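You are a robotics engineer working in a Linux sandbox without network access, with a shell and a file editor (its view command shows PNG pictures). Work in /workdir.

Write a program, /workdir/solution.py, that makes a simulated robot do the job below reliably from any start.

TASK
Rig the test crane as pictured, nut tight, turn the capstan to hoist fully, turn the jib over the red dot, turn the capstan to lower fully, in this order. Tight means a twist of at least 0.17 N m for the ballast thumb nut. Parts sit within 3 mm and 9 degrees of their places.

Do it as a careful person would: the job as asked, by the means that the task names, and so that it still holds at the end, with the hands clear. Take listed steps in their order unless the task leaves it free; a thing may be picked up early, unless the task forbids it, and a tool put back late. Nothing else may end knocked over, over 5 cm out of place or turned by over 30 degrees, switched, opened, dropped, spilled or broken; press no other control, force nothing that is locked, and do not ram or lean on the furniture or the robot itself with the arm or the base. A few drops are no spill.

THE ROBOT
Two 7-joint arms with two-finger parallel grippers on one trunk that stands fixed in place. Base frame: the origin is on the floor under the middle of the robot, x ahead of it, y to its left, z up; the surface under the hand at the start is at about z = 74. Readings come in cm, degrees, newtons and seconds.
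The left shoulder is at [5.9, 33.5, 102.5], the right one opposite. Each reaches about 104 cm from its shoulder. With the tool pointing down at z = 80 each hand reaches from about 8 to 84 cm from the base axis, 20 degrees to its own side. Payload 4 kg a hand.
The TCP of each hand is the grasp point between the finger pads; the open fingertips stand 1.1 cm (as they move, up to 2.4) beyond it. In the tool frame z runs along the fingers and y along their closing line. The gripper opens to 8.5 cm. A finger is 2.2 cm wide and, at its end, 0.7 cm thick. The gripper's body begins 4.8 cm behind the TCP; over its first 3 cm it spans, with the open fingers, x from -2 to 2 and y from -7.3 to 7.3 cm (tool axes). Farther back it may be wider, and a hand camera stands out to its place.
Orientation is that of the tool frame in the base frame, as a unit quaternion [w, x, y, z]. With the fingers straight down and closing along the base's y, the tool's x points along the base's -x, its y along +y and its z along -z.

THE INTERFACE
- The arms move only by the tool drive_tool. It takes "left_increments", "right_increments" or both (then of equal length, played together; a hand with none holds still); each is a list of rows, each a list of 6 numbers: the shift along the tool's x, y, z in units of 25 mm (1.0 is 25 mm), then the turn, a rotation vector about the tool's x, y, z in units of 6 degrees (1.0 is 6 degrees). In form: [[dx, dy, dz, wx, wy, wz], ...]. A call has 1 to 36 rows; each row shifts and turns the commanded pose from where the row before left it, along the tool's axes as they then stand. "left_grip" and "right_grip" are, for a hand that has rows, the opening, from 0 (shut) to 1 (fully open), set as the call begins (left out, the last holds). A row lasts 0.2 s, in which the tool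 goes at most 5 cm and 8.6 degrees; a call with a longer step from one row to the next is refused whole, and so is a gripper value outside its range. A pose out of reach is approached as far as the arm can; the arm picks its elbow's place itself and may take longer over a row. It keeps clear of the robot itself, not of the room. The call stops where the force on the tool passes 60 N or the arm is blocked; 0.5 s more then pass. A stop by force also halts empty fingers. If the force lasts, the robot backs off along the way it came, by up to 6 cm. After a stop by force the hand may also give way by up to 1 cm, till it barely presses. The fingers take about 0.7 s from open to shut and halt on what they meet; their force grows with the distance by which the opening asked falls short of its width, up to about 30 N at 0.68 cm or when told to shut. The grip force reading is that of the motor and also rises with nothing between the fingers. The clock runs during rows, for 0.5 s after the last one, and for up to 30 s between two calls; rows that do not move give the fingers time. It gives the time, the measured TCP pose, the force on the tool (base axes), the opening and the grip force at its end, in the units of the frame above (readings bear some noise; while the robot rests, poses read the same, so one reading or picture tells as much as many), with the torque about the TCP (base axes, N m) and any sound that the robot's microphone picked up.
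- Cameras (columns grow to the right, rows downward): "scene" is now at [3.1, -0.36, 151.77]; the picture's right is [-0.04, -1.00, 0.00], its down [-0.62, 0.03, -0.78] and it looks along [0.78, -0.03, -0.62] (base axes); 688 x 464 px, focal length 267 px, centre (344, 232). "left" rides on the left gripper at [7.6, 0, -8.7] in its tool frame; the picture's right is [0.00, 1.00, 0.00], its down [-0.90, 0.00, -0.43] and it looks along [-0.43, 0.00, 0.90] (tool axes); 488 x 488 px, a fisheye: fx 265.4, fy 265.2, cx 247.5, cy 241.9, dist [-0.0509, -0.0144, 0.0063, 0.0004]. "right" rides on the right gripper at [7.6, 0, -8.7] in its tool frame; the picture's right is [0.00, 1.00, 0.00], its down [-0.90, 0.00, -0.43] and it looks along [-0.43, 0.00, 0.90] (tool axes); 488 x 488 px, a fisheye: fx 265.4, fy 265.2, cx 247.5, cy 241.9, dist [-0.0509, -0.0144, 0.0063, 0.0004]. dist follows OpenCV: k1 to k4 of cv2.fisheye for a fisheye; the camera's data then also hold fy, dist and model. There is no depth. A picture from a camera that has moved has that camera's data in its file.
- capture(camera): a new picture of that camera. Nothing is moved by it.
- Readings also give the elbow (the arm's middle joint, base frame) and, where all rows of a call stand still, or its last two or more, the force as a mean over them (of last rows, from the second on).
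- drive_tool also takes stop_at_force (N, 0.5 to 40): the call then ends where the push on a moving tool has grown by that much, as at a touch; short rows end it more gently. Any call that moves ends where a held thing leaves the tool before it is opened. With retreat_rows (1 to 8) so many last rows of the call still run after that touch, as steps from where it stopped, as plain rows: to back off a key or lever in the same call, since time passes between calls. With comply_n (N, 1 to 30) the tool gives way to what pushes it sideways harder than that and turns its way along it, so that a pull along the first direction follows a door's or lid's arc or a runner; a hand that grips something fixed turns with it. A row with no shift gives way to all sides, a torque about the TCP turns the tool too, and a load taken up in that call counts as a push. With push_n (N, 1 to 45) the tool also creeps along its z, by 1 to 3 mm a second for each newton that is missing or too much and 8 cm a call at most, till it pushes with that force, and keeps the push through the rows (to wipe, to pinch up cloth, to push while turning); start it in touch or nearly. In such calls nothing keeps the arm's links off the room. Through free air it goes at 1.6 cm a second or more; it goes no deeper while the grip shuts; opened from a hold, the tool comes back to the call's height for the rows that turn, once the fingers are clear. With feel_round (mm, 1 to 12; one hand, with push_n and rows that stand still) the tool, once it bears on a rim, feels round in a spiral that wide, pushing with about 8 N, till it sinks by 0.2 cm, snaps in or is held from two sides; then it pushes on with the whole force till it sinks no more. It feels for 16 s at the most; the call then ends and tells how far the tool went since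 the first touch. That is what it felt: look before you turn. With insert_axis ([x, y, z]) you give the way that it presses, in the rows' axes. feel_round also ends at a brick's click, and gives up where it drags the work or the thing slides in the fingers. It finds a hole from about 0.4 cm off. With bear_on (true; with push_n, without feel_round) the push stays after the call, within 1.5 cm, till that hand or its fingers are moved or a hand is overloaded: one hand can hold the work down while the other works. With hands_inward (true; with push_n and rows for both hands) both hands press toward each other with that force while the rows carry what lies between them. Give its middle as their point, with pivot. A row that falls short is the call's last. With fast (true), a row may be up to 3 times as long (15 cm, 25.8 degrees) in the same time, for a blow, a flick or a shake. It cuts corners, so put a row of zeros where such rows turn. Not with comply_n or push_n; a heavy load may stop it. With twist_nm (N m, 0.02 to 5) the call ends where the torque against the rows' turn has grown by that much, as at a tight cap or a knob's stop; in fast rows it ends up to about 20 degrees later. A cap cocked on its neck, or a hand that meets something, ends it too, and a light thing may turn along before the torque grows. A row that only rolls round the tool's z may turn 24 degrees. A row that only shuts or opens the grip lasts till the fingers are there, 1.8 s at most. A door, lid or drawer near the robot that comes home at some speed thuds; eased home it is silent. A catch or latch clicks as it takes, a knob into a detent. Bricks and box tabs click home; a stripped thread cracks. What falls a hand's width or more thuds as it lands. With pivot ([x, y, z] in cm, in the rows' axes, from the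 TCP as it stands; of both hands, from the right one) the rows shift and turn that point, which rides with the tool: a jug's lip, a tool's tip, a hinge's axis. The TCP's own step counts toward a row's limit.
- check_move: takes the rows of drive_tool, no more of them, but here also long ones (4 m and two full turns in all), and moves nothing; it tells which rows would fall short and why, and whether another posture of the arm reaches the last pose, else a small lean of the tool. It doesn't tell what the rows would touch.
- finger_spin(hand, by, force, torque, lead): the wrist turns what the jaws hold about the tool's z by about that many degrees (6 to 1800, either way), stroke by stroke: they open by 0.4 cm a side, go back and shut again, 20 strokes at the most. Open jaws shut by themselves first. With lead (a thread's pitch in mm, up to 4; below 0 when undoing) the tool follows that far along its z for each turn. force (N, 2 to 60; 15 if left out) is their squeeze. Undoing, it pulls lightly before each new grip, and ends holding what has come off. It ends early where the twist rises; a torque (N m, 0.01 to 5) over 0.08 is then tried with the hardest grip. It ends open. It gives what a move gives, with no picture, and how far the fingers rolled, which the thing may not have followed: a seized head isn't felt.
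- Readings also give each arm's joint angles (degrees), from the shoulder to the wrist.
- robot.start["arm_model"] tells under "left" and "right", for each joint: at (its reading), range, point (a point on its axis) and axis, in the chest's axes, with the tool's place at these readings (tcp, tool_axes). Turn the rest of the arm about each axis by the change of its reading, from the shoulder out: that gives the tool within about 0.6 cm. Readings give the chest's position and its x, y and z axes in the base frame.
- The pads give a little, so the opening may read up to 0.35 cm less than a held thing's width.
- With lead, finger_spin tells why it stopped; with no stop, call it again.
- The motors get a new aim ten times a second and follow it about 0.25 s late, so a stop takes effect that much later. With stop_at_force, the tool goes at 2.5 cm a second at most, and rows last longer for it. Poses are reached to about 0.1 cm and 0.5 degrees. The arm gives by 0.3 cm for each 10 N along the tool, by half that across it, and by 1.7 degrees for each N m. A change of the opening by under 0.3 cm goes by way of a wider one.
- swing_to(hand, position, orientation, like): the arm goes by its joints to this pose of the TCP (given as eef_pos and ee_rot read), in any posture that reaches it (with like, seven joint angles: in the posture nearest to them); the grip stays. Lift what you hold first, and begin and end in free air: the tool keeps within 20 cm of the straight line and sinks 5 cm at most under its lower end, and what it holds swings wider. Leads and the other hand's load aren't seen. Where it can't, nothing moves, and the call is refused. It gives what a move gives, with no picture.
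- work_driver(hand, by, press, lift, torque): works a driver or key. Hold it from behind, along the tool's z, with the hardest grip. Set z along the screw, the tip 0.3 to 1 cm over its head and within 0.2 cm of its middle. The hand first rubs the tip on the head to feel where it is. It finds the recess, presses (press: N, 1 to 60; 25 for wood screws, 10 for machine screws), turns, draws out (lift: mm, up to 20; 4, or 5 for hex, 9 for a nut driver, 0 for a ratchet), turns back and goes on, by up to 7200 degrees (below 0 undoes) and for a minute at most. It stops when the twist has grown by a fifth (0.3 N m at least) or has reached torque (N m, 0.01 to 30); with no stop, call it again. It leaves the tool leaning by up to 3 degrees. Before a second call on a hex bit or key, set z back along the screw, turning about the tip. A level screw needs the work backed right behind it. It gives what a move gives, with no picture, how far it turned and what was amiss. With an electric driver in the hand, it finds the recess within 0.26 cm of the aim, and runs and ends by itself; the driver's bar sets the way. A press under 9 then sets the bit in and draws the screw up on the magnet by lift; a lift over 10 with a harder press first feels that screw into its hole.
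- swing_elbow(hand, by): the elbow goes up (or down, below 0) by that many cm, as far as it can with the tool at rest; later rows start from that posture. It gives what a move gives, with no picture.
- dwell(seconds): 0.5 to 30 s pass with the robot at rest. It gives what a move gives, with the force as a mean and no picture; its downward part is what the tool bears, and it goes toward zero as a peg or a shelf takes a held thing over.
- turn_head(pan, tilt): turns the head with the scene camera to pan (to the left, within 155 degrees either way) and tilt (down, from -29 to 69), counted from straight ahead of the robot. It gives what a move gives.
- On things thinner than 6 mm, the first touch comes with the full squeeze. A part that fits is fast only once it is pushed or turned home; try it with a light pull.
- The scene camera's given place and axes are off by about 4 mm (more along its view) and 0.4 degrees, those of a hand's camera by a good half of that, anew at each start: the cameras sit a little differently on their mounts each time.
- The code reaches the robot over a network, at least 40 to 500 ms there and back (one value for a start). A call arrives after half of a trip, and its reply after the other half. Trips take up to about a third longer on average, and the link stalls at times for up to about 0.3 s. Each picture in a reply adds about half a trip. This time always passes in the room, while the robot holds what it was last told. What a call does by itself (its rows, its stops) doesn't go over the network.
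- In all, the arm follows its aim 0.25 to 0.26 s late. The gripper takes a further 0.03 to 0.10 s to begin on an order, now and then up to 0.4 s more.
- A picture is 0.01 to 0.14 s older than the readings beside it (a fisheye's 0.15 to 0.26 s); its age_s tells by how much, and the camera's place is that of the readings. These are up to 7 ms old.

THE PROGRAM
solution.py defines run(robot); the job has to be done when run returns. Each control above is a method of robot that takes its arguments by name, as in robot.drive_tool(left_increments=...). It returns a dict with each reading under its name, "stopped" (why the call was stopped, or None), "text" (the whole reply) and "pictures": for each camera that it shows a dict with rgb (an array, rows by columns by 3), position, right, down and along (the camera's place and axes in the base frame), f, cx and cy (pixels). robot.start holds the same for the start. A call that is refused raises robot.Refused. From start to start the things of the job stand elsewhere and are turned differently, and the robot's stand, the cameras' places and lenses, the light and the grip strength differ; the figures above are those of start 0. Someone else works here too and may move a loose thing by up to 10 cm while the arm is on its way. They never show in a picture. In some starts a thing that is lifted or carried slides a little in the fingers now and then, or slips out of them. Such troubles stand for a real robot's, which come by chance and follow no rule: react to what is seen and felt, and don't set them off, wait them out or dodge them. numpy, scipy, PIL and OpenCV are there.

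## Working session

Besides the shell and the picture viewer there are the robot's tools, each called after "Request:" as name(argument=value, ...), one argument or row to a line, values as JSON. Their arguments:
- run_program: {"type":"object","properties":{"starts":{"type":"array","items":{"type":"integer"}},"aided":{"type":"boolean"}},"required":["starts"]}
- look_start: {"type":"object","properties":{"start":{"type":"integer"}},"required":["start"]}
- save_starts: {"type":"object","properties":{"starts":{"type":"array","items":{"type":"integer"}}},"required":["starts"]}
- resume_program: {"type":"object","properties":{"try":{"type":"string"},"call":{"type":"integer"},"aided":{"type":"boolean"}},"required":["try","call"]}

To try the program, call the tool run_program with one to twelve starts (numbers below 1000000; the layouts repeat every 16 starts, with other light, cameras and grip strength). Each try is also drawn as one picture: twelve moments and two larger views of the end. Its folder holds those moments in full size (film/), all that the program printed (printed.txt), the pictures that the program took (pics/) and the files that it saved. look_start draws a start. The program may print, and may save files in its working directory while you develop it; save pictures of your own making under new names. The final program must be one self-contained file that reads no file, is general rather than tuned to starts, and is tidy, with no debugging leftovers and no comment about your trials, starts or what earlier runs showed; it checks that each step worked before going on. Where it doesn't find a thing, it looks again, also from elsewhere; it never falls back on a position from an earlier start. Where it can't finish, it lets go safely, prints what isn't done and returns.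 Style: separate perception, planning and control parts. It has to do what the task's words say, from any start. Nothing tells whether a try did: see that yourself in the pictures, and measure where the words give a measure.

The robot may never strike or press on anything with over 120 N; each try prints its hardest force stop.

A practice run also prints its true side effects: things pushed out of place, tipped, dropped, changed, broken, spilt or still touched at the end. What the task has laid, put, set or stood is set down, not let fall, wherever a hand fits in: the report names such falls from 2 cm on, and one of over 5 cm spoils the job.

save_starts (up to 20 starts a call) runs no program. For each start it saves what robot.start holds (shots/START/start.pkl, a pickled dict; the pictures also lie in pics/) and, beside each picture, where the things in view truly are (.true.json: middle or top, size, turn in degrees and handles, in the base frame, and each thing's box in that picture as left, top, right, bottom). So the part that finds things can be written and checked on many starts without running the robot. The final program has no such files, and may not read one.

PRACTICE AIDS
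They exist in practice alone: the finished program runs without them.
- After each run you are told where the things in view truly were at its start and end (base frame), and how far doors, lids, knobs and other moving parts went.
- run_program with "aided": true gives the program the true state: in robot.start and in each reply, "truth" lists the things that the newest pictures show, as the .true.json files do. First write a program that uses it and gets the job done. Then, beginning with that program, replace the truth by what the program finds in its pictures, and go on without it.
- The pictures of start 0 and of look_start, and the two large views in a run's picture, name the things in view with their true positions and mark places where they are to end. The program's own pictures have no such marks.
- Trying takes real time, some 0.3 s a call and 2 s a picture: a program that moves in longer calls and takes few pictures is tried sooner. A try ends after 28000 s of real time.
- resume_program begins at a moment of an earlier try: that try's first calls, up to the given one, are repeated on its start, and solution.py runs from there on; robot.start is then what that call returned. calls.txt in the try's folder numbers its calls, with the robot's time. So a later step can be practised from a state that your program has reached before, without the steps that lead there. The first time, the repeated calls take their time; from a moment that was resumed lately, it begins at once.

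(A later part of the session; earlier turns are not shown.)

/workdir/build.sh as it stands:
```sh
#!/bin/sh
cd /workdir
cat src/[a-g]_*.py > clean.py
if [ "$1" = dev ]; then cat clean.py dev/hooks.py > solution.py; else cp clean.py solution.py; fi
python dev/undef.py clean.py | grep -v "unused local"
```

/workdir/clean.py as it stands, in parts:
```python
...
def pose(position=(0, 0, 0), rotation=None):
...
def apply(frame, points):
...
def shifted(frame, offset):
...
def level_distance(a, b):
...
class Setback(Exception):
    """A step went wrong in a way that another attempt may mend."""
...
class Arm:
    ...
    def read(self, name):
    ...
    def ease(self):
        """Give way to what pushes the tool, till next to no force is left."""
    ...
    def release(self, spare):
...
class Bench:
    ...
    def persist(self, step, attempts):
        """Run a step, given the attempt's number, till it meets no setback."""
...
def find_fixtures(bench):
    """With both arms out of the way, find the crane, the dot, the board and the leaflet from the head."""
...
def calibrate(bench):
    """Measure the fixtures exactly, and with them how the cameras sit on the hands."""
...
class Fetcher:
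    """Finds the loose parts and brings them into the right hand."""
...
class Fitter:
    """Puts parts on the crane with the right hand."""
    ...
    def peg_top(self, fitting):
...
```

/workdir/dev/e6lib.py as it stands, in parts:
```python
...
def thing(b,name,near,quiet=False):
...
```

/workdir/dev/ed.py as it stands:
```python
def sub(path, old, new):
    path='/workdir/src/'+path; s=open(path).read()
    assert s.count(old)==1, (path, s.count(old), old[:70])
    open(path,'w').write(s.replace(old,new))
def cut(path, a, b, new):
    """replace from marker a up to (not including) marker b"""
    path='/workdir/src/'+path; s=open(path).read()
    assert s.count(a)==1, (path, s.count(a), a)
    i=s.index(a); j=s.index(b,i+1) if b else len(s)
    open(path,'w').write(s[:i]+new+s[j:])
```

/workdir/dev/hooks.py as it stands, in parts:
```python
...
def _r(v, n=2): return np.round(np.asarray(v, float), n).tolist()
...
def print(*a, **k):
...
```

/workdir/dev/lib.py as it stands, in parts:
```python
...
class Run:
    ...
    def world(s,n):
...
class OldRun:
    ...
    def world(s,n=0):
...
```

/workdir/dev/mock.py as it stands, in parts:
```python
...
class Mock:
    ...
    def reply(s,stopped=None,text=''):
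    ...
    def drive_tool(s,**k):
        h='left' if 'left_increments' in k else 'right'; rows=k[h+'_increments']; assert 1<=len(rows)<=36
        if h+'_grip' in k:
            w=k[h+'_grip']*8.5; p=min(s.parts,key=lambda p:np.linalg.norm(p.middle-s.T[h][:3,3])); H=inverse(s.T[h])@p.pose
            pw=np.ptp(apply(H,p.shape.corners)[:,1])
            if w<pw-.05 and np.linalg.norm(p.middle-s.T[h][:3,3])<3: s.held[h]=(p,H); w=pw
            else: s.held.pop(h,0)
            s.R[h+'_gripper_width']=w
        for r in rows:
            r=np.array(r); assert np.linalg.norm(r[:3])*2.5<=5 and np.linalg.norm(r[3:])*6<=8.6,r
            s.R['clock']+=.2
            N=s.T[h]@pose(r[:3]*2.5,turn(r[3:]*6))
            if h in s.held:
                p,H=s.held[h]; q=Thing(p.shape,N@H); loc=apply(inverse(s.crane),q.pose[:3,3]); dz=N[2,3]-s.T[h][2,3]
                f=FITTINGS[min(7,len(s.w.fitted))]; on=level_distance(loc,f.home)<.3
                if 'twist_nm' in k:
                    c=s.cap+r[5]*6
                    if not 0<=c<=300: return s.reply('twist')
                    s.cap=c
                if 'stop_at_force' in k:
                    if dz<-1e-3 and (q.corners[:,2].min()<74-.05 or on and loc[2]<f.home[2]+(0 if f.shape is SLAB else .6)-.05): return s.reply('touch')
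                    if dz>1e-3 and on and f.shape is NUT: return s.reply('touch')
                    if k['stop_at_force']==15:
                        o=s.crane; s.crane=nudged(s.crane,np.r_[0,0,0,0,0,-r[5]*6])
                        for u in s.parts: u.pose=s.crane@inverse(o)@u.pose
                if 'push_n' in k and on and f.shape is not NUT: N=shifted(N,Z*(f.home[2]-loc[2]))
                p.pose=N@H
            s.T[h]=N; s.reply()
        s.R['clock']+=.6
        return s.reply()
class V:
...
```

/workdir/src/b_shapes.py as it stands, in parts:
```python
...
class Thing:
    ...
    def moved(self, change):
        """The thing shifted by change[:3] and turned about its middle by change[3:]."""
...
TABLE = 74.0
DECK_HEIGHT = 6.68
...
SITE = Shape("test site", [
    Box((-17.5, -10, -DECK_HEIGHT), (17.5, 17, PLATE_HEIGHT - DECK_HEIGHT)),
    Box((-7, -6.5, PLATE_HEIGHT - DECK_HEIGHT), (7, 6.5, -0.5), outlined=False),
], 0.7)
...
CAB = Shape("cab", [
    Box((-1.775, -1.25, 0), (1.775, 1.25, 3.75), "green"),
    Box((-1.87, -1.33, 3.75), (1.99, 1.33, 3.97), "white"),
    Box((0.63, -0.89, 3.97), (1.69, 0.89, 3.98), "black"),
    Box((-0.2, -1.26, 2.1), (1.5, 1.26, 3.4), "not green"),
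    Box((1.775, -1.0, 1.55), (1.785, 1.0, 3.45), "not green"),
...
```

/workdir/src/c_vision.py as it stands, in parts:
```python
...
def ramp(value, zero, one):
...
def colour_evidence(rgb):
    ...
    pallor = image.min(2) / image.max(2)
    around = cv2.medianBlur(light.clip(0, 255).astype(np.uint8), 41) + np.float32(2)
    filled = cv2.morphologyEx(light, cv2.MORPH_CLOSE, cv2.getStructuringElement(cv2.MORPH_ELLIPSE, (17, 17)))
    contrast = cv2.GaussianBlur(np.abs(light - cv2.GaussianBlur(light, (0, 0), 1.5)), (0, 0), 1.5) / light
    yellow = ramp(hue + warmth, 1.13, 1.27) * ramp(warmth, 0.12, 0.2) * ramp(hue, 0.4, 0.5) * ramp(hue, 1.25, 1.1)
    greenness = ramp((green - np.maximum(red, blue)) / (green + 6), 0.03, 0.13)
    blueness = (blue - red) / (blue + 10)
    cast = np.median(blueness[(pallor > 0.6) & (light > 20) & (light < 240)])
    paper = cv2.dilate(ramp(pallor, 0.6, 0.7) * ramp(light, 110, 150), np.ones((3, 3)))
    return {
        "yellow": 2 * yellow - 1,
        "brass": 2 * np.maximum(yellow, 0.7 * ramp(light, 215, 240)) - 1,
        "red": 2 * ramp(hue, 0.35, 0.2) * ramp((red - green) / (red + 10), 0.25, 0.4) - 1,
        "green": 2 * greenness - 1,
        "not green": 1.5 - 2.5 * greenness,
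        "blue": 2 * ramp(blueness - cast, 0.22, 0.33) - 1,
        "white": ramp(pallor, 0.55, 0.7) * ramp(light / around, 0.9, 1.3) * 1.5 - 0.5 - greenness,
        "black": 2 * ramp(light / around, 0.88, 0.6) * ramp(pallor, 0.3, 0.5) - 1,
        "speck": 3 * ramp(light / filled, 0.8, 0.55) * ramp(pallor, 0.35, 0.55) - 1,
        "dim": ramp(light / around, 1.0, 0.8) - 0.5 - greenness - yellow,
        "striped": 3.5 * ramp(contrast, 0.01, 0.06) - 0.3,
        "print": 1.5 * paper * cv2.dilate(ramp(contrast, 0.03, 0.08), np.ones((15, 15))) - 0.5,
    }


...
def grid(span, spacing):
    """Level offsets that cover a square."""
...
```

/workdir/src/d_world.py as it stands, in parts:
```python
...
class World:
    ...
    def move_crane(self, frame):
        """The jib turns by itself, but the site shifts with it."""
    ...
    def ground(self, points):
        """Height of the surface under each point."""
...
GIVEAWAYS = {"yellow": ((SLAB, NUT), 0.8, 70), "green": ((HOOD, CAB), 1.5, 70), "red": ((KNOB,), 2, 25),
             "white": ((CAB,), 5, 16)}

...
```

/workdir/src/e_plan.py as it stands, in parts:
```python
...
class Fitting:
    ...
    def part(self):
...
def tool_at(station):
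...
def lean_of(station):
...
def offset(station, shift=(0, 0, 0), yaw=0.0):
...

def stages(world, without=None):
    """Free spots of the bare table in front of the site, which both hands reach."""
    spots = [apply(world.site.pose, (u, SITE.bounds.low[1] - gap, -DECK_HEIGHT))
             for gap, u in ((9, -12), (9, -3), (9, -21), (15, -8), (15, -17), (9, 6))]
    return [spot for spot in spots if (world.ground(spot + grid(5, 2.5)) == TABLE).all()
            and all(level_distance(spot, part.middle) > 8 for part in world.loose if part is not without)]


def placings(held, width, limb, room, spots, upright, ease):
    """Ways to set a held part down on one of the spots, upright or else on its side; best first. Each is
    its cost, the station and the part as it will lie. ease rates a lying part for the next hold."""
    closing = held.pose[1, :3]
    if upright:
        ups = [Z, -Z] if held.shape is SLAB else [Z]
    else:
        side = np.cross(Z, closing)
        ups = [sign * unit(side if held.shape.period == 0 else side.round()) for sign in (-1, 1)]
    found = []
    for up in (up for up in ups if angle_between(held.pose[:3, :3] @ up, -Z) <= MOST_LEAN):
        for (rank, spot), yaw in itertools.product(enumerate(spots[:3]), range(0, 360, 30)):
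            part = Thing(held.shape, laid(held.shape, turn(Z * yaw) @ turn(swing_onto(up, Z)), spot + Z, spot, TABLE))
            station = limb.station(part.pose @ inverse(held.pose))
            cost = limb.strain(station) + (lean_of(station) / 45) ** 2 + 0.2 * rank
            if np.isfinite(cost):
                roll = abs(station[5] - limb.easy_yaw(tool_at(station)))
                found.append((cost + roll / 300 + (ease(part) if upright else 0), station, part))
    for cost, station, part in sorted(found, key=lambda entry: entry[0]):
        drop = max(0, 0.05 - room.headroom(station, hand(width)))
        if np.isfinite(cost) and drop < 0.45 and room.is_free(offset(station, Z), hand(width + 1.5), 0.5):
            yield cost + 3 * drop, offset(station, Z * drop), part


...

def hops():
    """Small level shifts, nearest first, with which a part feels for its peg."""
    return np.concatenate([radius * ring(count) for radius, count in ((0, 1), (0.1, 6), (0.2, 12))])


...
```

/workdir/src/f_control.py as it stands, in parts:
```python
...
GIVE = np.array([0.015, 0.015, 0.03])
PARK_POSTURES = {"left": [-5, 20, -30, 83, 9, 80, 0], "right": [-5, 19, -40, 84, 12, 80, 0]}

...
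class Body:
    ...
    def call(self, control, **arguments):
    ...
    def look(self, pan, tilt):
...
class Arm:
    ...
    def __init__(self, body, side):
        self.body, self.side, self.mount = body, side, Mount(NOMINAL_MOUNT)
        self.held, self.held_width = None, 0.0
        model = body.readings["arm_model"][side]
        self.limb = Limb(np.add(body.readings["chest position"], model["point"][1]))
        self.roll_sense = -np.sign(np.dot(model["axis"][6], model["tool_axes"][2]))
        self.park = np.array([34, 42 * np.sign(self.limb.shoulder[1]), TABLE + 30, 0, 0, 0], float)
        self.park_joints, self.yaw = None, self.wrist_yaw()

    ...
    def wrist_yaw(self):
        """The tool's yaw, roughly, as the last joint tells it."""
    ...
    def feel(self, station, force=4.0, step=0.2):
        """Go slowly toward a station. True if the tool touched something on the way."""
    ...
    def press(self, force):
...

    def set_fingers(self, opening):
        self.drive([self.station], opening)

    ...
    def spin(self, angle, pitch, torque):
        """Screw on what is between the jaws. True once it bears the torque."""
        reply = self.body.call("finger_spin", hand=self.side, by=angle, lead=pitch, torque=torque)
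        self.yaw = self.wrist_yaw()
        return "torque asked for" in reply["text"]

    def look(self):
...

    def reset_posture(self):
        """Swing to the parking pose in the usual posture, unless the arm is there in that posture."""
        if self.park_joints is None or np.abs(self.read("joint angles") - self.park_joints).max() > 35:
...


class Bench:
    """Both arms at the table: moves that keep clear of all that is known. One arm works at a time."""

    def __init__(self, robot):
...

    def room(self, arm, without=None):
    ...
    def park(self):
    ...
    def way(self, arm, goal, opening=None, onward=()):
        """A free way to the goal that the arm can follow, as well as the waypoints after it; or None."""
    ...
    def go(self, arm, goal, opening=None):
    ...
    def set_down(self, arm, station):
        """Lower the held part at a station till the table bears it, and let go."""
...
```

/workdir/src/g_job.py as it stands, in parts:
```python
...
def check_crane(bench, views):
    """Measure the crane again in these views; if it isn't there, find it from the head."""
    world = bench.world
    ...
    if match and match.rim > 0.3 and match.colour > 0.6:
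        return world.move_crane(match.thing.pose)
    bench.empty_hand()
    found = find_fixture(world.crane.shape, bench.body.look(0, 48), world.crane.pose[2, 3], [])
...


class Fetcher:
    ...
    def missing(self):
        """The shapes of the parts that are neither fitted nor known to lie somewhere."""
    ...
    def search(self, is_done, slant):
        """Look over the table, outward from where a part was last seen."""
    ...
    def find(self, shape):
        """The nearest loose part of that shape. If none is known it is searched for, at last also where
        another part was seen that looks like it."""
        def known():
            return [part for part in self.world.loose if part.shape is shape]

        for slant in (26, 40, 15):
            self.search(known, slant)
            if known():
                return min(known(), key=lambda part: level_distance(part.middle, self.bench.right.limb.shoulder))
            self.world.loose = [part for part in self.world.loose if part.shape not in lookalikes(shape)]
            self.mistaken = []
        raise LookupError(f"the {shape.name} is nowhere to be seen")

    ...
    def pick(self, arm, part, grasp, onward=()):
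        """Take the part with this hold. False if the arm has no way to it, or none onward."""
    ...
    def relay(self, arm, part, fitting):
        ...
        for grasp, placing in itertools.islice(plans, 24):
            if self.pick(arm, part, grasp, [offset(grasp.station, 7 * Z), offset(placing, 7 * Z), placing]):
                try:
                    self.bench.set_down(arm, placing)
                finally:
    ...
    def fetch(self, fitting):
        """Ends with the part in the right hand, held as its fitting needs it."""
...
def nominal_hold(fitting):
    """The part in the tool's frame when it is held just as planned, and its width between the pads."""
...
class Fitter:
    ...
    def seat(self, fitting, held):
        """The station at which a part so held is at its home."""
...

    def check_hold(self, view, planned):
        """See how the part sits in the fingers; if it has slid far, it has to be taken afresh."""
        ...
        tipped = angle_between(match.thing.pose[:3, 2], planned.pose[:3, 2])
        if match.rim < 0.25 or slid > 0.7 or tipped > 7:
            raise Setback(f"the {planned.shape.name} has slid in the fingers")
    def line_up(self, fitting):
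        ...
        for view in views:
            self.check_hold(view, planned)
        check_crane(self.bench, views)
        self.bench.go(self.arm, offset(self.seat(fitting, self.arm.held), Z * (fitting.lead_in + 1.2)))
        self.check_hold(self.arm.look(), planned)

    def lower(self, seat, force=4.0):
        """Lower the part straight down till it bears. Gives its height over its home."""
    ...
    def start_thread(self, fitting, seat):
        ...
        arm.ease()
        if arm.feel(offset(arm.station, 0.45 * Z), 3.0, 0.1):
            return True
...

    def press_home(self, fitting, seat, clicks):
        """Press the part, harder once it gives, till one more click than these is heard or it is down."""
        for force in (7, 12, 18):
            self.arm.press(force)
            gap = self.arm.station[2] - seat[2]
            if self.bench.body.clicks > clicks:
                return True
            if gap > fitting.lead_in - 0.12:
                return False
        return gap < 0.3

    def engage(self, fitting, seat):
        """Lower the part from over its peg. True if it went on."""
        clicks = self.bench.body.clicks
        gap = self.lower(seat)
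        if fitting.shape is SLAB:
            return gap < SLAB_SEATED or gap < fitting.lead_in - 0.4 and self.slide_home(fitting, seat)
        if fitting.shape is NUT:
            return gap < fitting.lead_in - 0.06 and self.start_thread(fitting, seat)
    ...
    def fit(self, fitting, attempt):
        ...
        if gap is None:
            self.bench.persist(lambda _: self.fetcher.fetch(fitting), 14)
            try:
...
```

```bash
cd /workdir/dev; cat > /tmp/edit1.py <<'E'
from ed import *
# 1. roof evidence
sub('c_vision.py','''    paper = cv2.dilate(''','''    least = image.min(2)
    whiter = least / (cv2.medianBlur(least.clip(0, 255).astype(np.uint8), 101) + np.float32(2))
    bright = ramp(pallor, 0.6, 0.75) * ramp(whiter, 1.15, 1.45) * ramp(light, 100, 140)
    paper = cv2.dilate(''')
sub('c_vision.py','''        "black": 2 * ramp''','''        "roof": 2 * cv2.morphologyEx(bright, cv2.MORPH_OPEN, np.ones((5, 5))) - 1,
        "black": 2 * ramp''')
sub('d_world.py','''"white": ((CAB,), 5, 16)}''','''"roof": ((CAB,), 5, 18)}''')
# 2. pull test
sub('f_control.py','''    def set_fingers(self''','''    def resists_pull(self, lift):
        """Pull lightly at the held part. If it is loose it comes up by the lift."""
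        return self.feel(offset(self.station, lift * Z), 3.0, 0.1)

    def set_fingers(self''')
sub('g_job.py','''        if arm.feel(offset(arm.station, 0.45 * Z), 3.0, 0.1):''','''        if arm.resists_pull(0.45):''')
cut('g_job.py','    def press_home(','    def engage(','''    def press_home(self, fitting, seat, clicks):
        """Press the part, harder once it gives, till one more click than these is heard. One that goes down
        in silence has to resist a pull; if it comes up, it is pressed once more where the peg has led it."""
        arm = self.arm
        for again in (False, True):
            if again:
                self.lower(seat)
            for force in (7, 12, 18):
                arm.press(force)
                if self.bench.body.clicks > clicks:
                    return True
                if arm.station[2] - seat[2] > fitting.lead_in - 0.12:
                    return False
            if arm.station[2] - seat[2] < 0.3 and arm.resists_pull(fitting.lead_in + 0.5):
                return True
        return False

''')
# 3. lost parts, stages
cut('g_job.py','        def known():','            self.world.loose = [part','''        for slant in (26, 40, 15):
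            self.search(lambda: shape not in self.missing(), slant)
            known = [part for part in self.world.loose if part.shape is shape]
            if known:
                return min(known, key=lambda part: level_distance(part.middle, self.bench.right.limb.shoulder))
''')
sub('g_job.py','''If none is known it is searched for, at last also where
        another part was seen that looks like it.''','''Those not known are searched for, at last also where
        another part was seen that looks like it.''')
cut('e_plan.py','def stages(','def placings(','''def stages(world, moved=None):
    """Free spots of the bare table in front of the site, which both hands reach. Those by the part that is
    to be moved come last."""
    spots = [apply(world.site.pose, (u, SITE.bounds.low[1] - gap, -DECK_HEIGHT))
             for gap, u in ((9, -12), (9, -3), (9, -21), (15, -8), (15, -17), (9, 6))]
    spots = [spot for spot in spots if (world.ground(spot + grid(5, 2.5)) == TABLE).all()
             and all(level_distance(spot, part.middle) > 8 for part in world.loose if part is not moved)]
    return sorted(spots, key=lambda spot: bool(moved) and level_distance(spot, moved.middle) < 8)


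''')
# 4. hold
sub('g_job.py','''    def check_hold(self, view, planned):''','''    def check_hold(self, fitting, view, planned):''')
sub('g_job.py','''        if match.rim < 0.25 or slid > 0.7 or tipped > 7:''','''        askew = self.arm.width > nominal_hold(fitting)[1] + 0.17
        if match.rim < 0.25 or slid > 0.7 or tipped > 7 or askew:''')
sub('g_job.py','self.check_hold(view, planned)','self.check_hold(fitting, view, planned)')
sub('g_job.py','self.check_hold(self.arm.look(), planned)','self.check_hold(fitting, self.arm.look(), planned)')
# 5. posture
cut('f_control.py','    def reset_posture(','\n\nclass Bench','''    def swing(self, station):
        """Go by the joints to a station, in the usual posture. False if there is no way."""
        orientation = np.roll(Rotation.from_matrix(tool_at(station)[:3, :3]).as_quat(), 1)
        try:
            self.body.call("swing_to", hand=self.side, position=station[:3].tolist(),
                           orientation=orientation.tolist(), like=USUAL_POSTURES[self.side])
        except Setback:
            return False
        self.yaw = self.wrist_yaw()
        return True

    def reset_posture(self):
        """At the parking pose, bring the arm into the usual posture. A longer swing leaves it more room."""
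        outward = np.sign(self.park[1])
        for up, ahead, aside in itertools.product((0, 12, 24), (0, 10), (0, 12)):
            if self.swing(offset(self.park, (ahead, outward * aside, up))):
                return
''')
sub('f_control.py','PARK_POSTURES = ','USUAL_POSTURES = ')
sub('f_control.py','self.park_joints, self.yaw = None, self.wrist_yaw()','self.yaw = self.wrist_yaw()')
sub('g_job.py','''            if self.pick(arm, part, grasp, [offset(grasp.station, 7 * Z), offset(placing, 7 * Z), placing]):
                try:
                    self.bench.set_down(arm, placing)''','''            onward = [offset(grasp.station, 7 * Z), *by_plumb(grasp.station, placing), offset(placing, 7 * Z), placing]
            if self.pick(arm, part, grasp, onward):
                try:
                    for station in onward[1:-2]:
                        self.bench.go(arm, station)
                    self.bench.set_down(arm, placing)''')
sub('e_plan.py','def hops():','''def by_plumb(start, goal):
    """For two stations that lean, one over the goal at which the tool is plumb. On a way through it the
    wrist unbends just as it has bent, and isn't turned inside out."""
    if min(lean_of(start), lean_of(goal)) < 15:
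        return []
    return [np.r_[goal[:2], TABLE + 11, 0, 0, (start[5] + goal[5]) / 2]]


def hops():''')
# 6
sub('g_job.py','self.fetcher.fetch(fitting), 14)','self.fetcher.fetch(fitting), 8)')
# 7
sub('g_job.py','''    """Measure the crane again in these views; if it isn't there, find it from the head."""''','''    """Measure the crane again in these views; if it isn't there, find it from the head. A few views place
    its pivot less well than the many before them, so a slight shift is mostly put down to them."""''')
sub('g_job.py','''        return world.move_crane(match.thing.pose)
''','''        shift = match.thing.pose[:3, 3] - world.crane.pose[:3, 3]
        return world.move_crane(shifted(match.thing.pose, -0.8 * shift * (np.linalg.norm(shift) < 0.3)))
''')
E
python3 /tmp/edit1.py 2>&1 || PYTHONPATH=/workdir/dev python3 /tmp/edit1.py; cd /workdir; ./build.sh dev; grep -n "swing_to" runs/014_start10[1-3]/log.txt | cut -c1-200 | head -20
```

```text
Traceback (most recent call last):
  File "/tmp/edit1.py", line 1, in <module>
    from ed import *
ModuleNotFoundError: No module named 'ed'
unused globals ['run']
long lines []
runs/014_start101/log.txt:3:2 t=8.0 cpu=0.0 find_fixtures>reset_posture swing_to l positi=[34.0, 42.0, 104.0] -> [34.04, 42.03, 104.0, -0.11, -0.11, 0.11] F[0.2, 0.9, -0.2] M[-0.03, 0.0, -0.01] w8.50 
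runs/014_start101/log.txt:5:4 t=15.3 cpu=0.0 find_fixtures>reset_posture swing_to r positi=[34.0, -42.0, 104.0] -> [34.02, -41.97, 104.02, 0.0, 0.23, -0.11] F[0.7, -0.4, 0.1] M[0.02, -0.02, 0.02] w8.5
runs/014_start101/log.txt:2496:2094 t=3013.9 cpu=0.0 views>use>park>reset_posture swing_to r positi=[34.0, -42.0, 104.0] -> [34.04, -42.06, 103.98, -0.23, 0.34, 0.34] F[0.1, 0.3, -0.3] M[0.01, 0.0, 0.
runs/014_start101/log.txt:2881:2401 t=3616.8 cpu=0.0 views>use>park>reset_posture swing_to r positi=[34.0, -42.0, 104.0] -> [33.97, -42.04, 104.04, -0.11, -0.23, 0.0] F[-0.1, 0.4, -0.2] M[0.0, 0.02, 0
runs/014_start102/log.txt:3:2 t=7.0 cpu=0.0 find_fixtures>reset_posture swing_to l positi=[34.0, 42.0, 104.0] -> [34.02, 42.0, 104.0, 0.11, -0.11, 0.23] F[-0.6, 0.2, 0.1] M[0.01, -0.01, 0.03] w8.50 j[
runs/014_start102/log.txt:5:4 t=15.1 cpu=0.0 find_fixtures>reset_posture swing_to r positi=[34.0, -42.0, 104.0] -> [33.96, -41.96, 103.99, 0.11, 0.11, -0.23] F[0.3, 0.3, 0.7] M[0.02, 0.01, 0.0] w8.50 
runs/014_start103/log.txt:3:2 t=6.8 cpu=0.0 find_fixtures>reset_posture swing_to l positi=[34.0, 42.0, 104.0] -> [34.01, 42.02, 104.02, -0.23, -0.23, -0.11] F[0.0, 0.1, -0.4] M[0.01, 0.02, -0.02] w8.5
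runs/014_start103/log.txt:5:4 t=14.2 cpu=0.0 find_fixtures>reset_posture swing_to r positi=[34.0, -42.0, 104.0] -> [33.95, -41.97, 104.01, 0.0, -0.23, 0.23] F[-0.7, -0.4, 0.0] M[-0.01, -0.03, 0.04] w8
runs/014_start103/log.txt:585:458 t=790.8 cpu=0.0 views>use>park>reset_posture swing_to r positi=[34.0, -42.0, 104.0] -> [33.94, -42.02, 104.03, -0.11, -0.11, -0.23] F[0.8, 0.2, 0.2] M[-0.01, -0.02, 0
runs/014_start103/log.txt:681:539 t=919.9 cpu=0.0 views>use>park>reset_posture swing_to l positi=[34.0, 42.0, 104.0] -> [33.98, 42.05, 103.97, 0.11, 0.11, -0.23] F[0.1, -0.7, 0.5] M[0.0, 0.04, 0.02] w
```

```bash
cd /workdir; cat > dev/drop.py <<'E'

# ---- drop experiment ----
FITTINGS = FITTINGS[4:] + FITTINGS[:4]
_dropped = set(); _rng = {}
_old_line_up = Fitter.line_up
def _line_up(self, fitting):
    arm = self.arm
    if fitting.shape not in _dropped:
        _dropped.add(fitting.shape)
        rng = _rng.setdefault(0, np.random.default_rng(int(abs(sum(self.bench.body.robot.start["left_eef_pos"])) * 100)))
        here = arm.station
        if rng.random() < 0.6:
            spot = apply(self.world.site.pose, (rng.uniform(-25, -5), rng.uniform(-20, -16), 0))
            a = rng.uniform(-1.2, 1.2); lean = 50 * np.array([np.sin(a), -np.cos(a)])
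            goal = np.r_[spot[:2], TABLE + rng.uniform(7, 10), lean, here[5]]
        else:
            f = rng.uniform(0.2, 0.8); to = self.peg_top(fitting)
            goal = np.r_[here[:2] * (1 - f) + f * (to[:2] - (7, 0)), TABLE + rng.uniform(13, 19), 0, 0, here[5]]
        try:
            self.bench.go(arm, goal)
        except Setback:
            self.bench.go(arm, offset(here, 12 * Z))
        arm.release(2.0)
        raise Setback("TEST DROP of %s at %s" % (fitting.shape.name, _r(arm.station, 0)))
    return _old_line_up(self, fitting)
Fitter.line_up = _line_up
_old_press = Fitter.press_home
def _press(self, fitting, seat, clicks):
    r = _old_press(self, fitting, seat, clicks)
    if r:
        self.arm.ease(); print("PULL", fitting.shape.name, self.arm.resists_pull(fitting.lead_in + 0.5))
    return r
Fitter.press_home = _press
def job(bench):
    yield "finding the crane"
    bench.persist(lambda _: find_fixtures(bench), 2)
    bench.persist(lambda _: calibrate(bench), 3)
    fetcher = Fetcher(bench)
    bench.persist(lambda _: fetcher.search(lambda: not fetcher.missing(), 26), 3)
    fitter = Fitter(bench, fetcher)
    for fitting in FITTINGS[:4]:
        yield f"fitting the {fitting.shape.name}"
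        bench.persist(functools.partial(fitter.fit, fitting), 4)
E
./build.sh dev; export OMP_NUM_THREADS=1 OPENBLAS_NUM_THREADS=1; (python3 dev/mock.py 8 2>&1 | tail -15) & (python3 dev/mock.py 7 2>&1 | tail -15); wait
```

```text
unused globals ['run']
long lines []
0 Now finding the crane.
57 Now fitting the ballast slab.
115 Now fitting the ballast slab.
167 Now fitting the ballast slab.
218 Now fitting the thumb nut.
287 Now fitting the engine hood.
751 Setback: the engine hood didn't find its peg.
778 Setback: the right hand didn't get a proper hold of the engine hood.
796 Setback: the right hand didn't get a proper hold of the engine hood.
815 Setback: the right hand didn't get a proper hold of the engine hood.
833 Setback: the right hand didn't get a proper hold of the engine hood.
852 Setback: the right hand didn't get a proper hold of the engine hood.
852 Not done: fitting the engine hood and all after it, since the right hand didn't get a proper hold of the engine hood.
856 calls 735 pics 75 cpu 22
over 0
0 Now finding the crane.
58 Now fitting the ballast slab.
110 Now fitting the ballast slab.
163 Now fitting the ballast slab.
223 Now fitting the thumb nut.
361 Now fitting the engine hood.
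825 Setback: the engine hood didn't find its peg.
852 Setback: the right hand didn't get a proper hold of the engine hood.
871 Setback: the right hand didn't get a proper hold of the engine hood.
891 Setback: the right hand didn't get a proper hold of the engine hood.
910 Setback: the right hand didn't get a proper hold of the engine hood.
930 Setback: the right hand didn't get a proper hold of the engine hood.
930 Not done: fitting the engine hood and all after it, since the right hand didn't get a proper hold of the engine hood.
934 calls 789 pics 83 cpu 24
over 0
```

```bash
cd /workdir; python3 - <<'E'
s=open('dev/mock.py').read()
s=s.replace("N=shifted(N,Z*(f.home[2]-loc[2]))\n","N=shifted(N,Z*(f.home[2]-loc[2])); text='heard: snap'\n")
s=s.replace("        if h+'_grip' in k:\n","        text=''\n        if h+'_grip' in k:\n")
s=s.replace("        s.R['clock']+=.6\n        return s.reply()","        s.R['clock']+=.6\n        return s.reply(text=text)")
open('dev/mock.py','w').write(s)
E
export OMP_NUM_THREADS=1 OPENBLAS_NUM_THREADS=1; (python3 dev/mock.py 8 2>&1 | tail -8) & (python3 dev/mock.py 7 2>&1 | tail -8); wait; grep "relay" /tmp/mock8/log.txt | cut -c1-170 | tail -22
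```

```text
400 Now fitting the cab.
463 Now fitting the capstan knob.
510 Now hoisting.
567 Now turning the jib.
597 Now lowering.
663 The crane is rigged and tested.
665 calls 636 pics 119 cpu 39
over 0
482 Now fitting the cab.
547 Now fitting the capstan knob.
608 Now hoisting.
668 Now turning the jib.
699 Now lowering.
765 The crane is rigged and tested.
768 calls 697 pics 127 cpu 41
over 0
409 t=412.4 cpu=0.0 fetch>relay>pick>settle drive_tool r increm=2 -> [44.82, 11.91, 79.53, -26.96, -13.15, 116.0] F[0.0, 0.0, 0.0] M[0.0, -0.01, 0.0] w4.06 j[-5, 19, -40,
410 t=414.6 cpu=0.0 fetch>relay>pick>feel drive_tool r increm=8 stop_a=4.0 -> [45.48, 10.56, 76.94, -26.96, -13.15, 116.0] F[0.0, 0.0, 0.0] M[0.0, -0.01, 0.0] w4.06 j[-5,
411 t=415.4 cpu=0.0 relay>pick>grip>set_fingers drive_tool r increm=1 grip=0.0 -> [45.48, 10.56, 76.94, -26.96, -13.15, 116.0] F[0.0, 0.0, 0.0] M[0.0, -0.01, 0.0] w2.66 j
412 t=415.4 cpu=0.1 relay>go>way>can_follow check_move r increm=4 every row is in reach
413 t=419.6 cpu=0.0 fetch>relay>go>travel drive_tool r increm=18 -> [37.68, 0.92, 85.0, 0.0, 0.0, 28.0] F[0.0, 0.0, 0.0] M[0.0, -0.01, 0.0] w2.66 j[-5, 19, -40, 84, 12, 8
415 t=423.8 cpu=0.0 relay>set_down>go>travel drive_tool r increm=18 -> [37.68, 0.92, 82.45, -51.96, -30.0, -60.0] F[0.0, 0.0, 0.0] M[0.0, -0.01, 0.0] w2.66 j[-5, 19, -40,
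416 t=424.8 cpu=0.0 relay>set_down>go>travel drive_tool r increm=2 -> [37.68, 0.92, 79.44, -51.96, -30.0, -60.0] F[0.0, 0.0, 0.0] M[0.0, -0.01, 0.0] w2.66 j[-5, 19, -40, 
417 t=427.4 cpu=0.0 fetch>relay>set_down>feel drive_tool r increm=20 stop_a=3.0 -> [37.68, 0.92, 77.05, -51.96, -30.0, -60.0] F[0.0, 0.0, 0.0] M[0.0, -0.01, 0.0] w2.66 j[
418 t=428.2 cpu=0.0 relay>set_down>release>set_fingers drive_tool r increm=1 grip=0.49 -> [37.68, 0.92, 77.05, -51.96, -30.0, -60.0] F[0.0, 0.0, 0.0] M[0.0, -0.01, 0.0] w
419 t=429.6 cpu=0.0 fetch>relay>set_down>withdraw drive_tool r increm=4 -> [35.73, 4.29, 79.3, -51.96, -30.0, -60.0] F[0.0, 0.0, 0.0] M[0.0, -0.01, 0.0] w4.16 j[-5, 19, -
460 t=468.0 cpu=2.4 relay>pick>way>can_follow check_move r increm=6 every row is in reach
461 t=469.4 cpu=0.0 fetch>relay>pick>travel drive_tool r increm=4 grip=0.61 -> [53.2, 7.49, 82.6, 10.0, -0.0, 90.0] F[0.0, 0.0, 0.0] M[0.0, -0.01, 0.0] w5.18 j[-5, 19, -4
462 t=470.4 cpu=0.0 fetch>relay>pick>travel drive_tool r increm=2 -> [53.2, 7.49, 81.1, 10.0, -0.0, 90.0] F[0.0, 0.0, 0.0] M[0.0, -0.01, 0.0] w5.18 j[-5, 19, -40, 84, 12,
463 t=470.4 cpu=0.0 relay>pick>_look>look capture r  PIC 90
464 t=471.4 cpu=0.0 fetch>relay>pick>settle drive_tool r increm=2 -> [53.2, 7.67, 80.12, 10.0, -0.0, 90.0] F[0.0, 0.0, 0.0] M[0.0, -0.01, 0.0] w5.18 j[-5, 19, -40, 84, 12
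465 t=473.6 cpu=0.0 fetch>relay>pick>feel drive_tool r increm=8 stop_a=4.0 -> [53.2, 8.19, 77.16, 10.0, -0.0, 90.0] F[0.0, 0.0, 0.0] M[0.0, -0.01, 0.0] w5.18 j[-5, 19, -4
466 t=474.4 cpu=0.0 relay>pick>grip>set_fingers drive_tool r increm=1 grip=0.0 -> [53.2, 8.19, 77.16, 10.0, -0.0, 90.0] F[0.0, 0.0, 0.0] M[0.0, -0.01, 0.0] w2.94 j[-5, 19
468 t=476.8 cpu=0.0 relay>set_down>go>travel drive_tool r increm=9 -> [38.66, -0.23, 83.16, -8.66, 5.0, 60.0] F[0.0, 0.0, 0.0] M[0.0, -0.01, 0.0] w2.94 j[-5, 19, -40, 84,
469 t=477.8 cpu=0.0 relay>set_down>go>travel drive_tool r increm=2 -> [38.66, -0.23, 79.16, -8.66, 5.0, 60.0] F[0.0, 0.0, 0.0] M[0.0, -0.01, 0.0] w2.94 j[-5, 19, -40, 84,
470 t=480.4 cpu=0.0 fetch>relay>set_down>feel drive_tool r increm=20 stop_a=3.0 -> [38.66, -0.23, 76.76, -8.66, 5.0, 60.0] F[0.0, 0.0, 0.0] M[0.0, -0.01, 0.0] w2.94 j[-5,
471 t=481.2 cpu=0.0 relay>set_down>release>set_fingers drive_tool r increm=1 grip=0.52 -> [38.66, -0.23, 76.76, -8.66, 5.0, 60.0] F[0.0, 0.0, 0.0] M[0.0, -0.01, 0.0] w4.4
472 t=482.6 cpu=0.0 fetch>relay>set_down>withdraw drive_tool r increm=4 -> [39.05, 0.45, 81.19, -8.66, 5.0, 60.0] F[0.0, 0.0, 0.0] M[0.0, -0.01, 0.0] w4.44 j[-5, 19, -40,
```

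```bash
cd /workdir; ./build.sh dev; cat dev/drop.py >> solution.py; python3 -c "import solution" ; rm -f log.txt replies.pkl states.pkl
```

```text
unused globals ['run']
long lines []
```

Request:
run_program(
  starts=[8,0,2,6],
  aided=true,
)

```text
start 8: the program ran to its end; ended at 691 s after 537 calls; force stops 0; side effects: none; picture: runs/016_start8/film.png
truly, at the start (base frame, cm): ballast slab middle [57.2, 36.7, 74.6], turned -76.0 degrees; ballast slab middle [65.0, 10.9, 75.2], turned 175.0 degrees; ballast slab middle [71.4, 28.6, 75.2], turned -144.0 degrees; ballast thumb nut middle [72.3, 35.1, 74.7], turned -32.0 degrees; engine hood middle [41.9, 22.2, 75.6], turned 60.0 degrees; exhaust stack middle [58.9, 16.7, 76.5], turned -72.0 degrees; crane cab middle [45.9, 9.7, 75.3], turned 116.0 degrees; capstan knob middle [53.2, 8.5, 75.4], turned 70.0 degrees; capstan middle [57.5, -9.1, 82.1], turned to -0.0 degrees (shut 0.0, open 300.0); jib middle [57.5, -13.4, 83.7], turned to 0.0 degrees (shut 0.0, open 170.0); hoist rope middle [57.5, -27.3, 93.6], turned to -0.0 degrees (shut -60.0, open 60.0); hook block middle [57.5, -27.3, 80.0], slid to -0.0 (shut -0.1, open 8.2); crane test site middle [61.0, -12.5, 77.0], turned -90.0 degrees; crane parts board middle [61.0, 19.5, 74.7], turned -90.0 degrees; blue club t-shirt middle [55.5, -46.5, 77.1]
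truly, at the end (base frame, cm): ballast slab middle [57.2, 36.7, 74.6], turned -76.0 degrees; ballast slab middle [65.0, 10.9, 75.2], turned 175.0 degrees; ballast slab middle [71.4, 28.6, 75.2], turned -144.0 degrees; ballast thumb nut middle [72.3, 35.1, 74.7], turned -32.0 degrees; engine hood middle [61.3, -14.4, 82.3], turned -90.0 degrees; exhaust stack middle [61.3, -15.6, 85.0], turned 15.0 degrees; crane cab middle [53.8, -15.3, 82.7], turned -89.0 degrees; capstan knob middle [57.5, -9.1, 84.8], turned -17.0 degrees; capstan middle [57.5, -9.1, 82.1], turned to -0.0 degrees (shut 0.0, open 300.0); jib middle [57.5, -13.4, 83.7], turned to 0.5 degrees (shut 0.0, open 170.0); hoist rope middle [57.6, -27.3, 93.6], turned to 0.0 degrees (shut -60.0, open 60.0); blue club t-shirt middle [55.5, -46.5, 77.1]; blue bench towel middle [39.5, 64.0, 75.6]; hook block middle [57.6, -27.3, 80.0], slid to -0.0 (shut -0.1, open 8.2); yellow duster middle [53.5, 60.9, 75.6]
truly, parts that move: capstan turns from 0 (shut) to 300 (open) degrees: -0 at the start, -0 to -0 on the way, -0 at the end; jib turns from 0 (shut) to 170 (open) degrees: 0 at the start, 0 to 1.3 on the way, 0.5 at the end; hoist rope turns from -60 (shut) to 60 (open) degrees: -0 at the start, -0 to 0.1 on the way, 0 at the end; hook block slides from -1 (shut) to 82 (open) mm: -0 at the start, -0 to -0 on the way, -0 at the end
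0 Now finding the crane.
101 Now fitting the engine hood.
152 Setback: the engine hood has been moved.
181 Setback: TEST DROP of engine hood at [40.0, 4.0, 82.0, 43.0, -24.0, 120.0].
257 PULL engine hood True
267 Now fitting the exhaust stack.
334 Setback: TEST DROP of exhaust stack at [40.0, -1.0, 83.0, 41.0, -29.0, 86.0].
362 Setback: the exhaust stack has been moved.
435 PULL exhaust stack True
444 Now fitting the cab.
507 Setback: TEST DROP of cab at [38.0, -0.0, 90.0, 0.0, -0.0, -30.0].
557 PULL cab True
565 Now fitting the capstan knob.
616 Setback: TEST DROP of capstan knob at [39.0, 9.0, 81.0, 38.0, -33.0, 185.0].
678 PULL capstan knob True
684 The crane is rigged and tested.
691 calls 536 pics 97 cpu 92

start 0: the program ran to its end; ended at 1006 s after 878 calls; force stops 0; side effects: none; picture: runs/016_start0/film.png
truly, at the start (base frame, cm): ballast slab middle [70.3, 23.1, 75.2], turned -77.0 degrees; ballast slab middle [78.9, 13.3, 75.1], turned 43.0 degrees; ballast slab middle [61.4, 22.7, 75.2], turned -125.0 degrees; ballast thumb nut middle [54.7, 16.5, 75.3], turned -48.0 degrees; engine hood middle [77.4, 23.6, 76.2], turned -2.0 degrees; exhaust stack middle [67.6, 17.0, 76.5], turned -147.0 degrees; crane cab middle [54.3, 23.8, 76.6], turned -95.0 degrees; capstan knob middle [50.2, 8.2, 74.9], turned -119.0 degrees; capstan middle [62.5, -14.1, 82.1], turned to -0.0 degrees (shut 0.0, open 300.0); jib middle [62.5, -18.4, 83.7], turned to 0.0 degrees (shut 0.0, open 170.0); hook block middle [62.5, -32.3, 80.0], slid to -0.0 (shut -0.1, open 8.2); crane test site middle [66.0, -17.5, 77.0], turned -90.0 degrees; crane parts board middle [66.0, 14.5, 74.7], turned -90.0 degrees; yellow duster middle [58.5, 55.8,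 75.6]; blue club t-shirt middle [60.5, -51.5, 77.1]; blue bench towel middle [44.5, 59.0, 75.6]
truly, at the end (base frame, cm): ballast slab middle [70.3, 23.1, 75.2], turned -77.0 degrees; ballast slab middle [78.9, 13.3, 75.1], turned 43.0 degrees; ballast slab middle [61.4, 22.7, 75.2], turned -125.0 degrees; ballast thumb nut middle [54.7, 16.5, 75.3], turned -48.0 degrees; engine hood middle [66.3, -19.4, 82.3], turned -90.0 degrees; exhaust stack middle [53.5, -17.4, 76.1], turned 90.0 degrees; crane cab middle [54.3, 23.8, 76.6], turned -95.0 degrees; capstan knob middle [50.2, 8.2, 74.9], turned -119.0 degrees; capstan middle [62.4, -14.1, 82.1], turned to -0.0 degrees (shut 0.0, open 300.0); jib middle [62.6, -18.4, 83.7], turned to 1.2 degrees (shut 0.0, open 170.0); blue bench towel middle [44.5, 59.0, 75.6]; hook block middle [62.8, -32.3, 80.0], slid to -0.0 (shut -0.1, open 8.2); blue club t-shirt middle [60.5, -51.5, 77.1]; yellow duster middle [58.5, 55.8, 75.6]
truly, parts that move: capstan turns from 0 (shut) to 300 (open) degrees: -0 at the start, -0 to -0 on the way, -0 at the end; jib turns from 0 (shut) to 170 (open) degrees: 0 at the start, 0 to 1.2 on the way, 1.2 at the end; hook block slides from -1 (shut) to 82 (open) mm: -0 at the start, -0 to -0 on the way, -0 at the end; hoist rope turns from -60 (shut) to 60 (open) degrees: -0 at the start, -0 to -0 on the way, 0 at the end
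0 Now finding the crane.
94 Now fitting the engine hood.
159 Setback: TEST DROP of engine hood at [51.0, -12.0, 89.0, 0.0, 0.0, 90.0].
246 PULL engine hood True
256 Now fitting the exhaust stack.
323 Setback: TEST DROP of exhaust stack at [56.0, -17.0, 88.0, -0.0, -0.0, 93.0].
628 Setback: the exhaust stack isn't where it was seen.
691 Setback: the exhaust stack isn't where it was seen.
1000 Not done: fitting the exhaust stack and all after it, since the exhaust stack is nowhere to be seen.
1006 calls 878 pics 204 cpu 124

start 2: the program ran to its end; ended at 773 s after 519 calls; force stops 0; side effects: none; picture: runs/016_start2/film.png
truly, at the start (base frame, cm): ballast slab middle [76.9, 40.3, 74.6], turned -178.0 degrees; ballast slab middle [59.7, 8.3, 75.1], turned -76.0 degrees; ballast slab middle [52.4, 21.4, 75.0], turned -155.0 degrees; ballast thumb nut middle [54.8, 38.6, 74.7], turned -135.0 degrees; engine hood middle [75.1, 25.4, 76.2], turned 142.0 degrees; exhaust stack middle [81.8, 27.2, 75.9], turned 10.0 degrees; crane cab middle [77.5, 16.5, 76.6], turned -9.0 degrees; capstan knob middle [48.5, 30.9, 74.9], turned 165.0 degrees; capstan middle [62.5, -9.1, 82.1], turned to -0.0 degrees (shut 0.0, open 300.0); jib middle [62.5, -13.4, 83.7], turned to 0.0 degrees (shut 0.0, open 170.0); hoist rope middle [62.5, -27.3, 93.6], turned to -0.0 degrees (shut -60.0, open 60.0); blue bench towel middle [44.5, 64.0, 75.6]; yellow duster middle [58.5, 60.8, 75.6]; hook block middle [62.5, -27.3, 80.0], slid to -0.0 (shut -0.1, open 8.2); crane test site middle [66.0, -12.5, 77.0], turned -90.0 degrees
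truly, at the end (base frame, cm): ballast slab middle [76.9, 40.3, 74.6], turned -178.0 degrees; ballast slab middle [59.7, 8.3, 75.1], turned -76.0 degrees; ballast slab middle [52.4, 21.4, 75.0], turned -155.0 degrees; ballast thumb nut middle [54.8, 38.6, 74.7], turned -135.0 degrees; engine hood middle [66.4, -14.3, 82.3], turned -88.0 degrees; exhaust stack middle [66.4, -15.5, 85.0], turned 118.0 degrees; crane cab middle [58.9, -15.4, 82.7], turned -88.0 degrees; capstan knob middle [62.4, -9.1, 84.8], turned -34.0 degrees; capstan middle [62.4, -9.1, 82.1], turned to 1.4 degrees (shut 0.0, open 300.0); jib middle [62.6, -13.4, 83.7], turned to 2.3 degrees (shut 0.0, open 170.0); blue bench towel middle [44.5, 64.0, 75.6]; blue club t-shirt middle [60.5, -46.5, 77.1]; hook block middle [63.2, -27.3, 80.1], slid to 0.04 (shut -0.1, open 8.2); yellow duster middle [58.5, 60.8, 75.6]
truly, parts that move: capstan turns from 0 (shut) to 300 (open) degrees: -0 at the start, -0 to 1.4 on the way, 1.4 at the end; jib turns from 0 (shut) to 170 (open) degrees: 0 at the start, 0 to 2.3 on the way, 2.3 at the end; hoist rope turns from -60 (shut) to 60 (open) degrees: -0 at the start, -0.2 to -0 on the way, -0 at the end; hook block slides from -1 (shut) to 82 (open) mm: -0 at the start, -0 to 0.4 on the way, 0.4 at the end
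0 Now finding the crane.
120 Now fitting the engine hood.
192 Setback: TEST DROP of engine hood at [43.0, 4.0, 82.0, -25.0, -43.0, 150.0].
250 Setback: the engine hood slipped out of the right hand.
335 PULL engine hood True
346 Now fitting the exhaust stack.
426 Setback: TEST DROP of exhaust stack at [51.0, -8.0, 87.0, -0.0, 0.0, 91.0].
479 PULL exhaust stack True
490 Now fitting the cab.
567 Setback: TEST DROP of cab at [47.0, -6.0, 92.0, 0.0, -0.0, 150.0].
620 PULL cab True
629 Now fitting the capstan knob.
706 Setback: TEST DROP of capstan knob at [49.0, -5.0, 87.0, -0.0, -0.0, 184.0].
754 PULL capstan knob True
764 The crane is rigged and tested.
772 calls 519 pics 95 cpu 97

start 6: the program ran to its end; ended at 1150 s after 992 calls; force stops 0; side effects: none; picture: runs/016_start6/film.png
truly, at the start (base frame, cm): ballast slab middle [54.2, 25.2, 74.6], turned -65.0 degrees; ballast slab middle [54.2, 6.0, 75.2], turned 106.0 degrees; ballast slab middle [42.4, 12.3, 74.6], turned 31.0 degrees; ballast thumb nut middle [60.7, 17.6, 75.3], turned -128.0 degrees; engine hood middle [43.4, 4.0, 75.6], turned 67.0 degrees; exhaust stack middle [70.6, 4.8, 76.5], turned 97.0 degrees; crane cab middle [66.2, 9.2, 76.6], turned 44.0 degrees; capstan knob middle [75.9, 3.5, 74.9], turned -177.0 degrees; capstan middle [57.5, -19.1, 82.1], turned to -0.0 degrees (shut 0.0, open 300.0); jib middle [57.5, -23.4, 83.7], turned to 0.0 degrees (shut 0.0, open 170.0); hoist rope middle [57.5, -37.3, 93.6], turned to -0.0 degrees (shut -60.0, open 60.0); hook block middle [57.5, -37.3, 80.0], slid to -0.0 (shut -0.1, open 8.2); blue club t-shirt middle [55.5, -56.5, 77.1]; crane test site middle [61.0, -22.5, 77.0], turned -90.0 degrees; crane parts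 board middle [61.0, 9.5, 74.7], turned -90.0 degrees
truly, at the end (base frame, cm): ballast slab middle [54.2, 25.2, 74.6], turned -65.0 degrees; ballast slab middle [54.2, 6.0, 75.2], turned 106.0 degrees; ballast slab middle [42.4, 12.3, 74.6], turned 31.0 degrees; ballast thumb nut middle [60.7, 17.6, 75.3], turned -128.0 degrees; engine hood middle [61.3, -24.5, 82.3], turned -90.0 degrees; exhaust stack middle [61.3, -25.7, 85.0], turned 12.0 degrees; crane cab middle [53.8, -25.2, 82.7], turned -90.0 degrees; capstan knob middle [38.7, -1.3, 74.9], turned 40.0 degrees; capstan middle [57.5, -19.1, 82.1], turned to -0.0 degrees (shut 0.0, open 300.0); jib middle [57.5, -23.4, 83.7], turned to 0.0 degrees (shut 0.0, open 170.0); hoist rope middle [57.5, -37.3, 93.6], turned to 0.0 degrees (shut -60.0, open 60.0); blue bench towel middle [39.5, 54.0, 75.6]; hook block middle [57.5, -37.3, 80.0], slid to -0.0 (shut -0.1, open 8.2); yellow duster middle [53.5, 50.9, 75.6]; blue club t-shirt middle [55.5, -56.5, 77.1]; crane test site middle [61.0, -22.5, 77.0], turned -90.0 degrees
truly, parts that move: capstan turns from 0 (shut) to 300 (open) degrees: -0 at the start, -0 to 0.2 on the way, -0 at the end; jib turns from 0 (shut) to 170 (open) degrees: 0 at the start, 0 to 2.9 on the way, 0 at the end; hoist rope turns from -60 (shut) to 60 (open) degrees: -0 at the start, -0.1 to 0.2 on the way, 0 at the end; hook block slides from -1 (shut) to 82 (open) mm: -0 at the start, -0 to 0.1 on the way, -0 at the end
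0 Now finding the crane.
97 Now fitting the engine hood.
128 Setback: TEST DROP of engine hood at [41.0, -17.0, 82.0, -31.0, -39.0, 157.0].
235 PULL engine hood True
245 Now fitting the exhaust stack.
308 Setback: TEST DROP of exhaust stack at [38.0, -12.0, 84.0, -17.0, -47.0, 87.0].
411 PULL exhaust stack True
420 Now fitting the cab.
483 Setback: TEST DROP of cab at [45.0, -21.0, 91.0, -0.0, 0.0, 31.0].
574 PULL cab True
581 Now fitting the capstan knob.
612 Setback: the capstan knob slipped out of the left hand.
641 Setback: TEST DROP of capstan knob at [38.0, 2.0, 83.0, 25.0, -44.0, -61.0].
808 Setback: the capstan knob didn't find its peg.
968 Setback: the capstan knob didn't find its peg.
1134 Setback: the capstan knob didn't find its peg.
1134 Not done: fitting the capstan knob and all after it, since the capstan knob didn't find its peg.
1150 calls 992 pics 115 cpu 108
```

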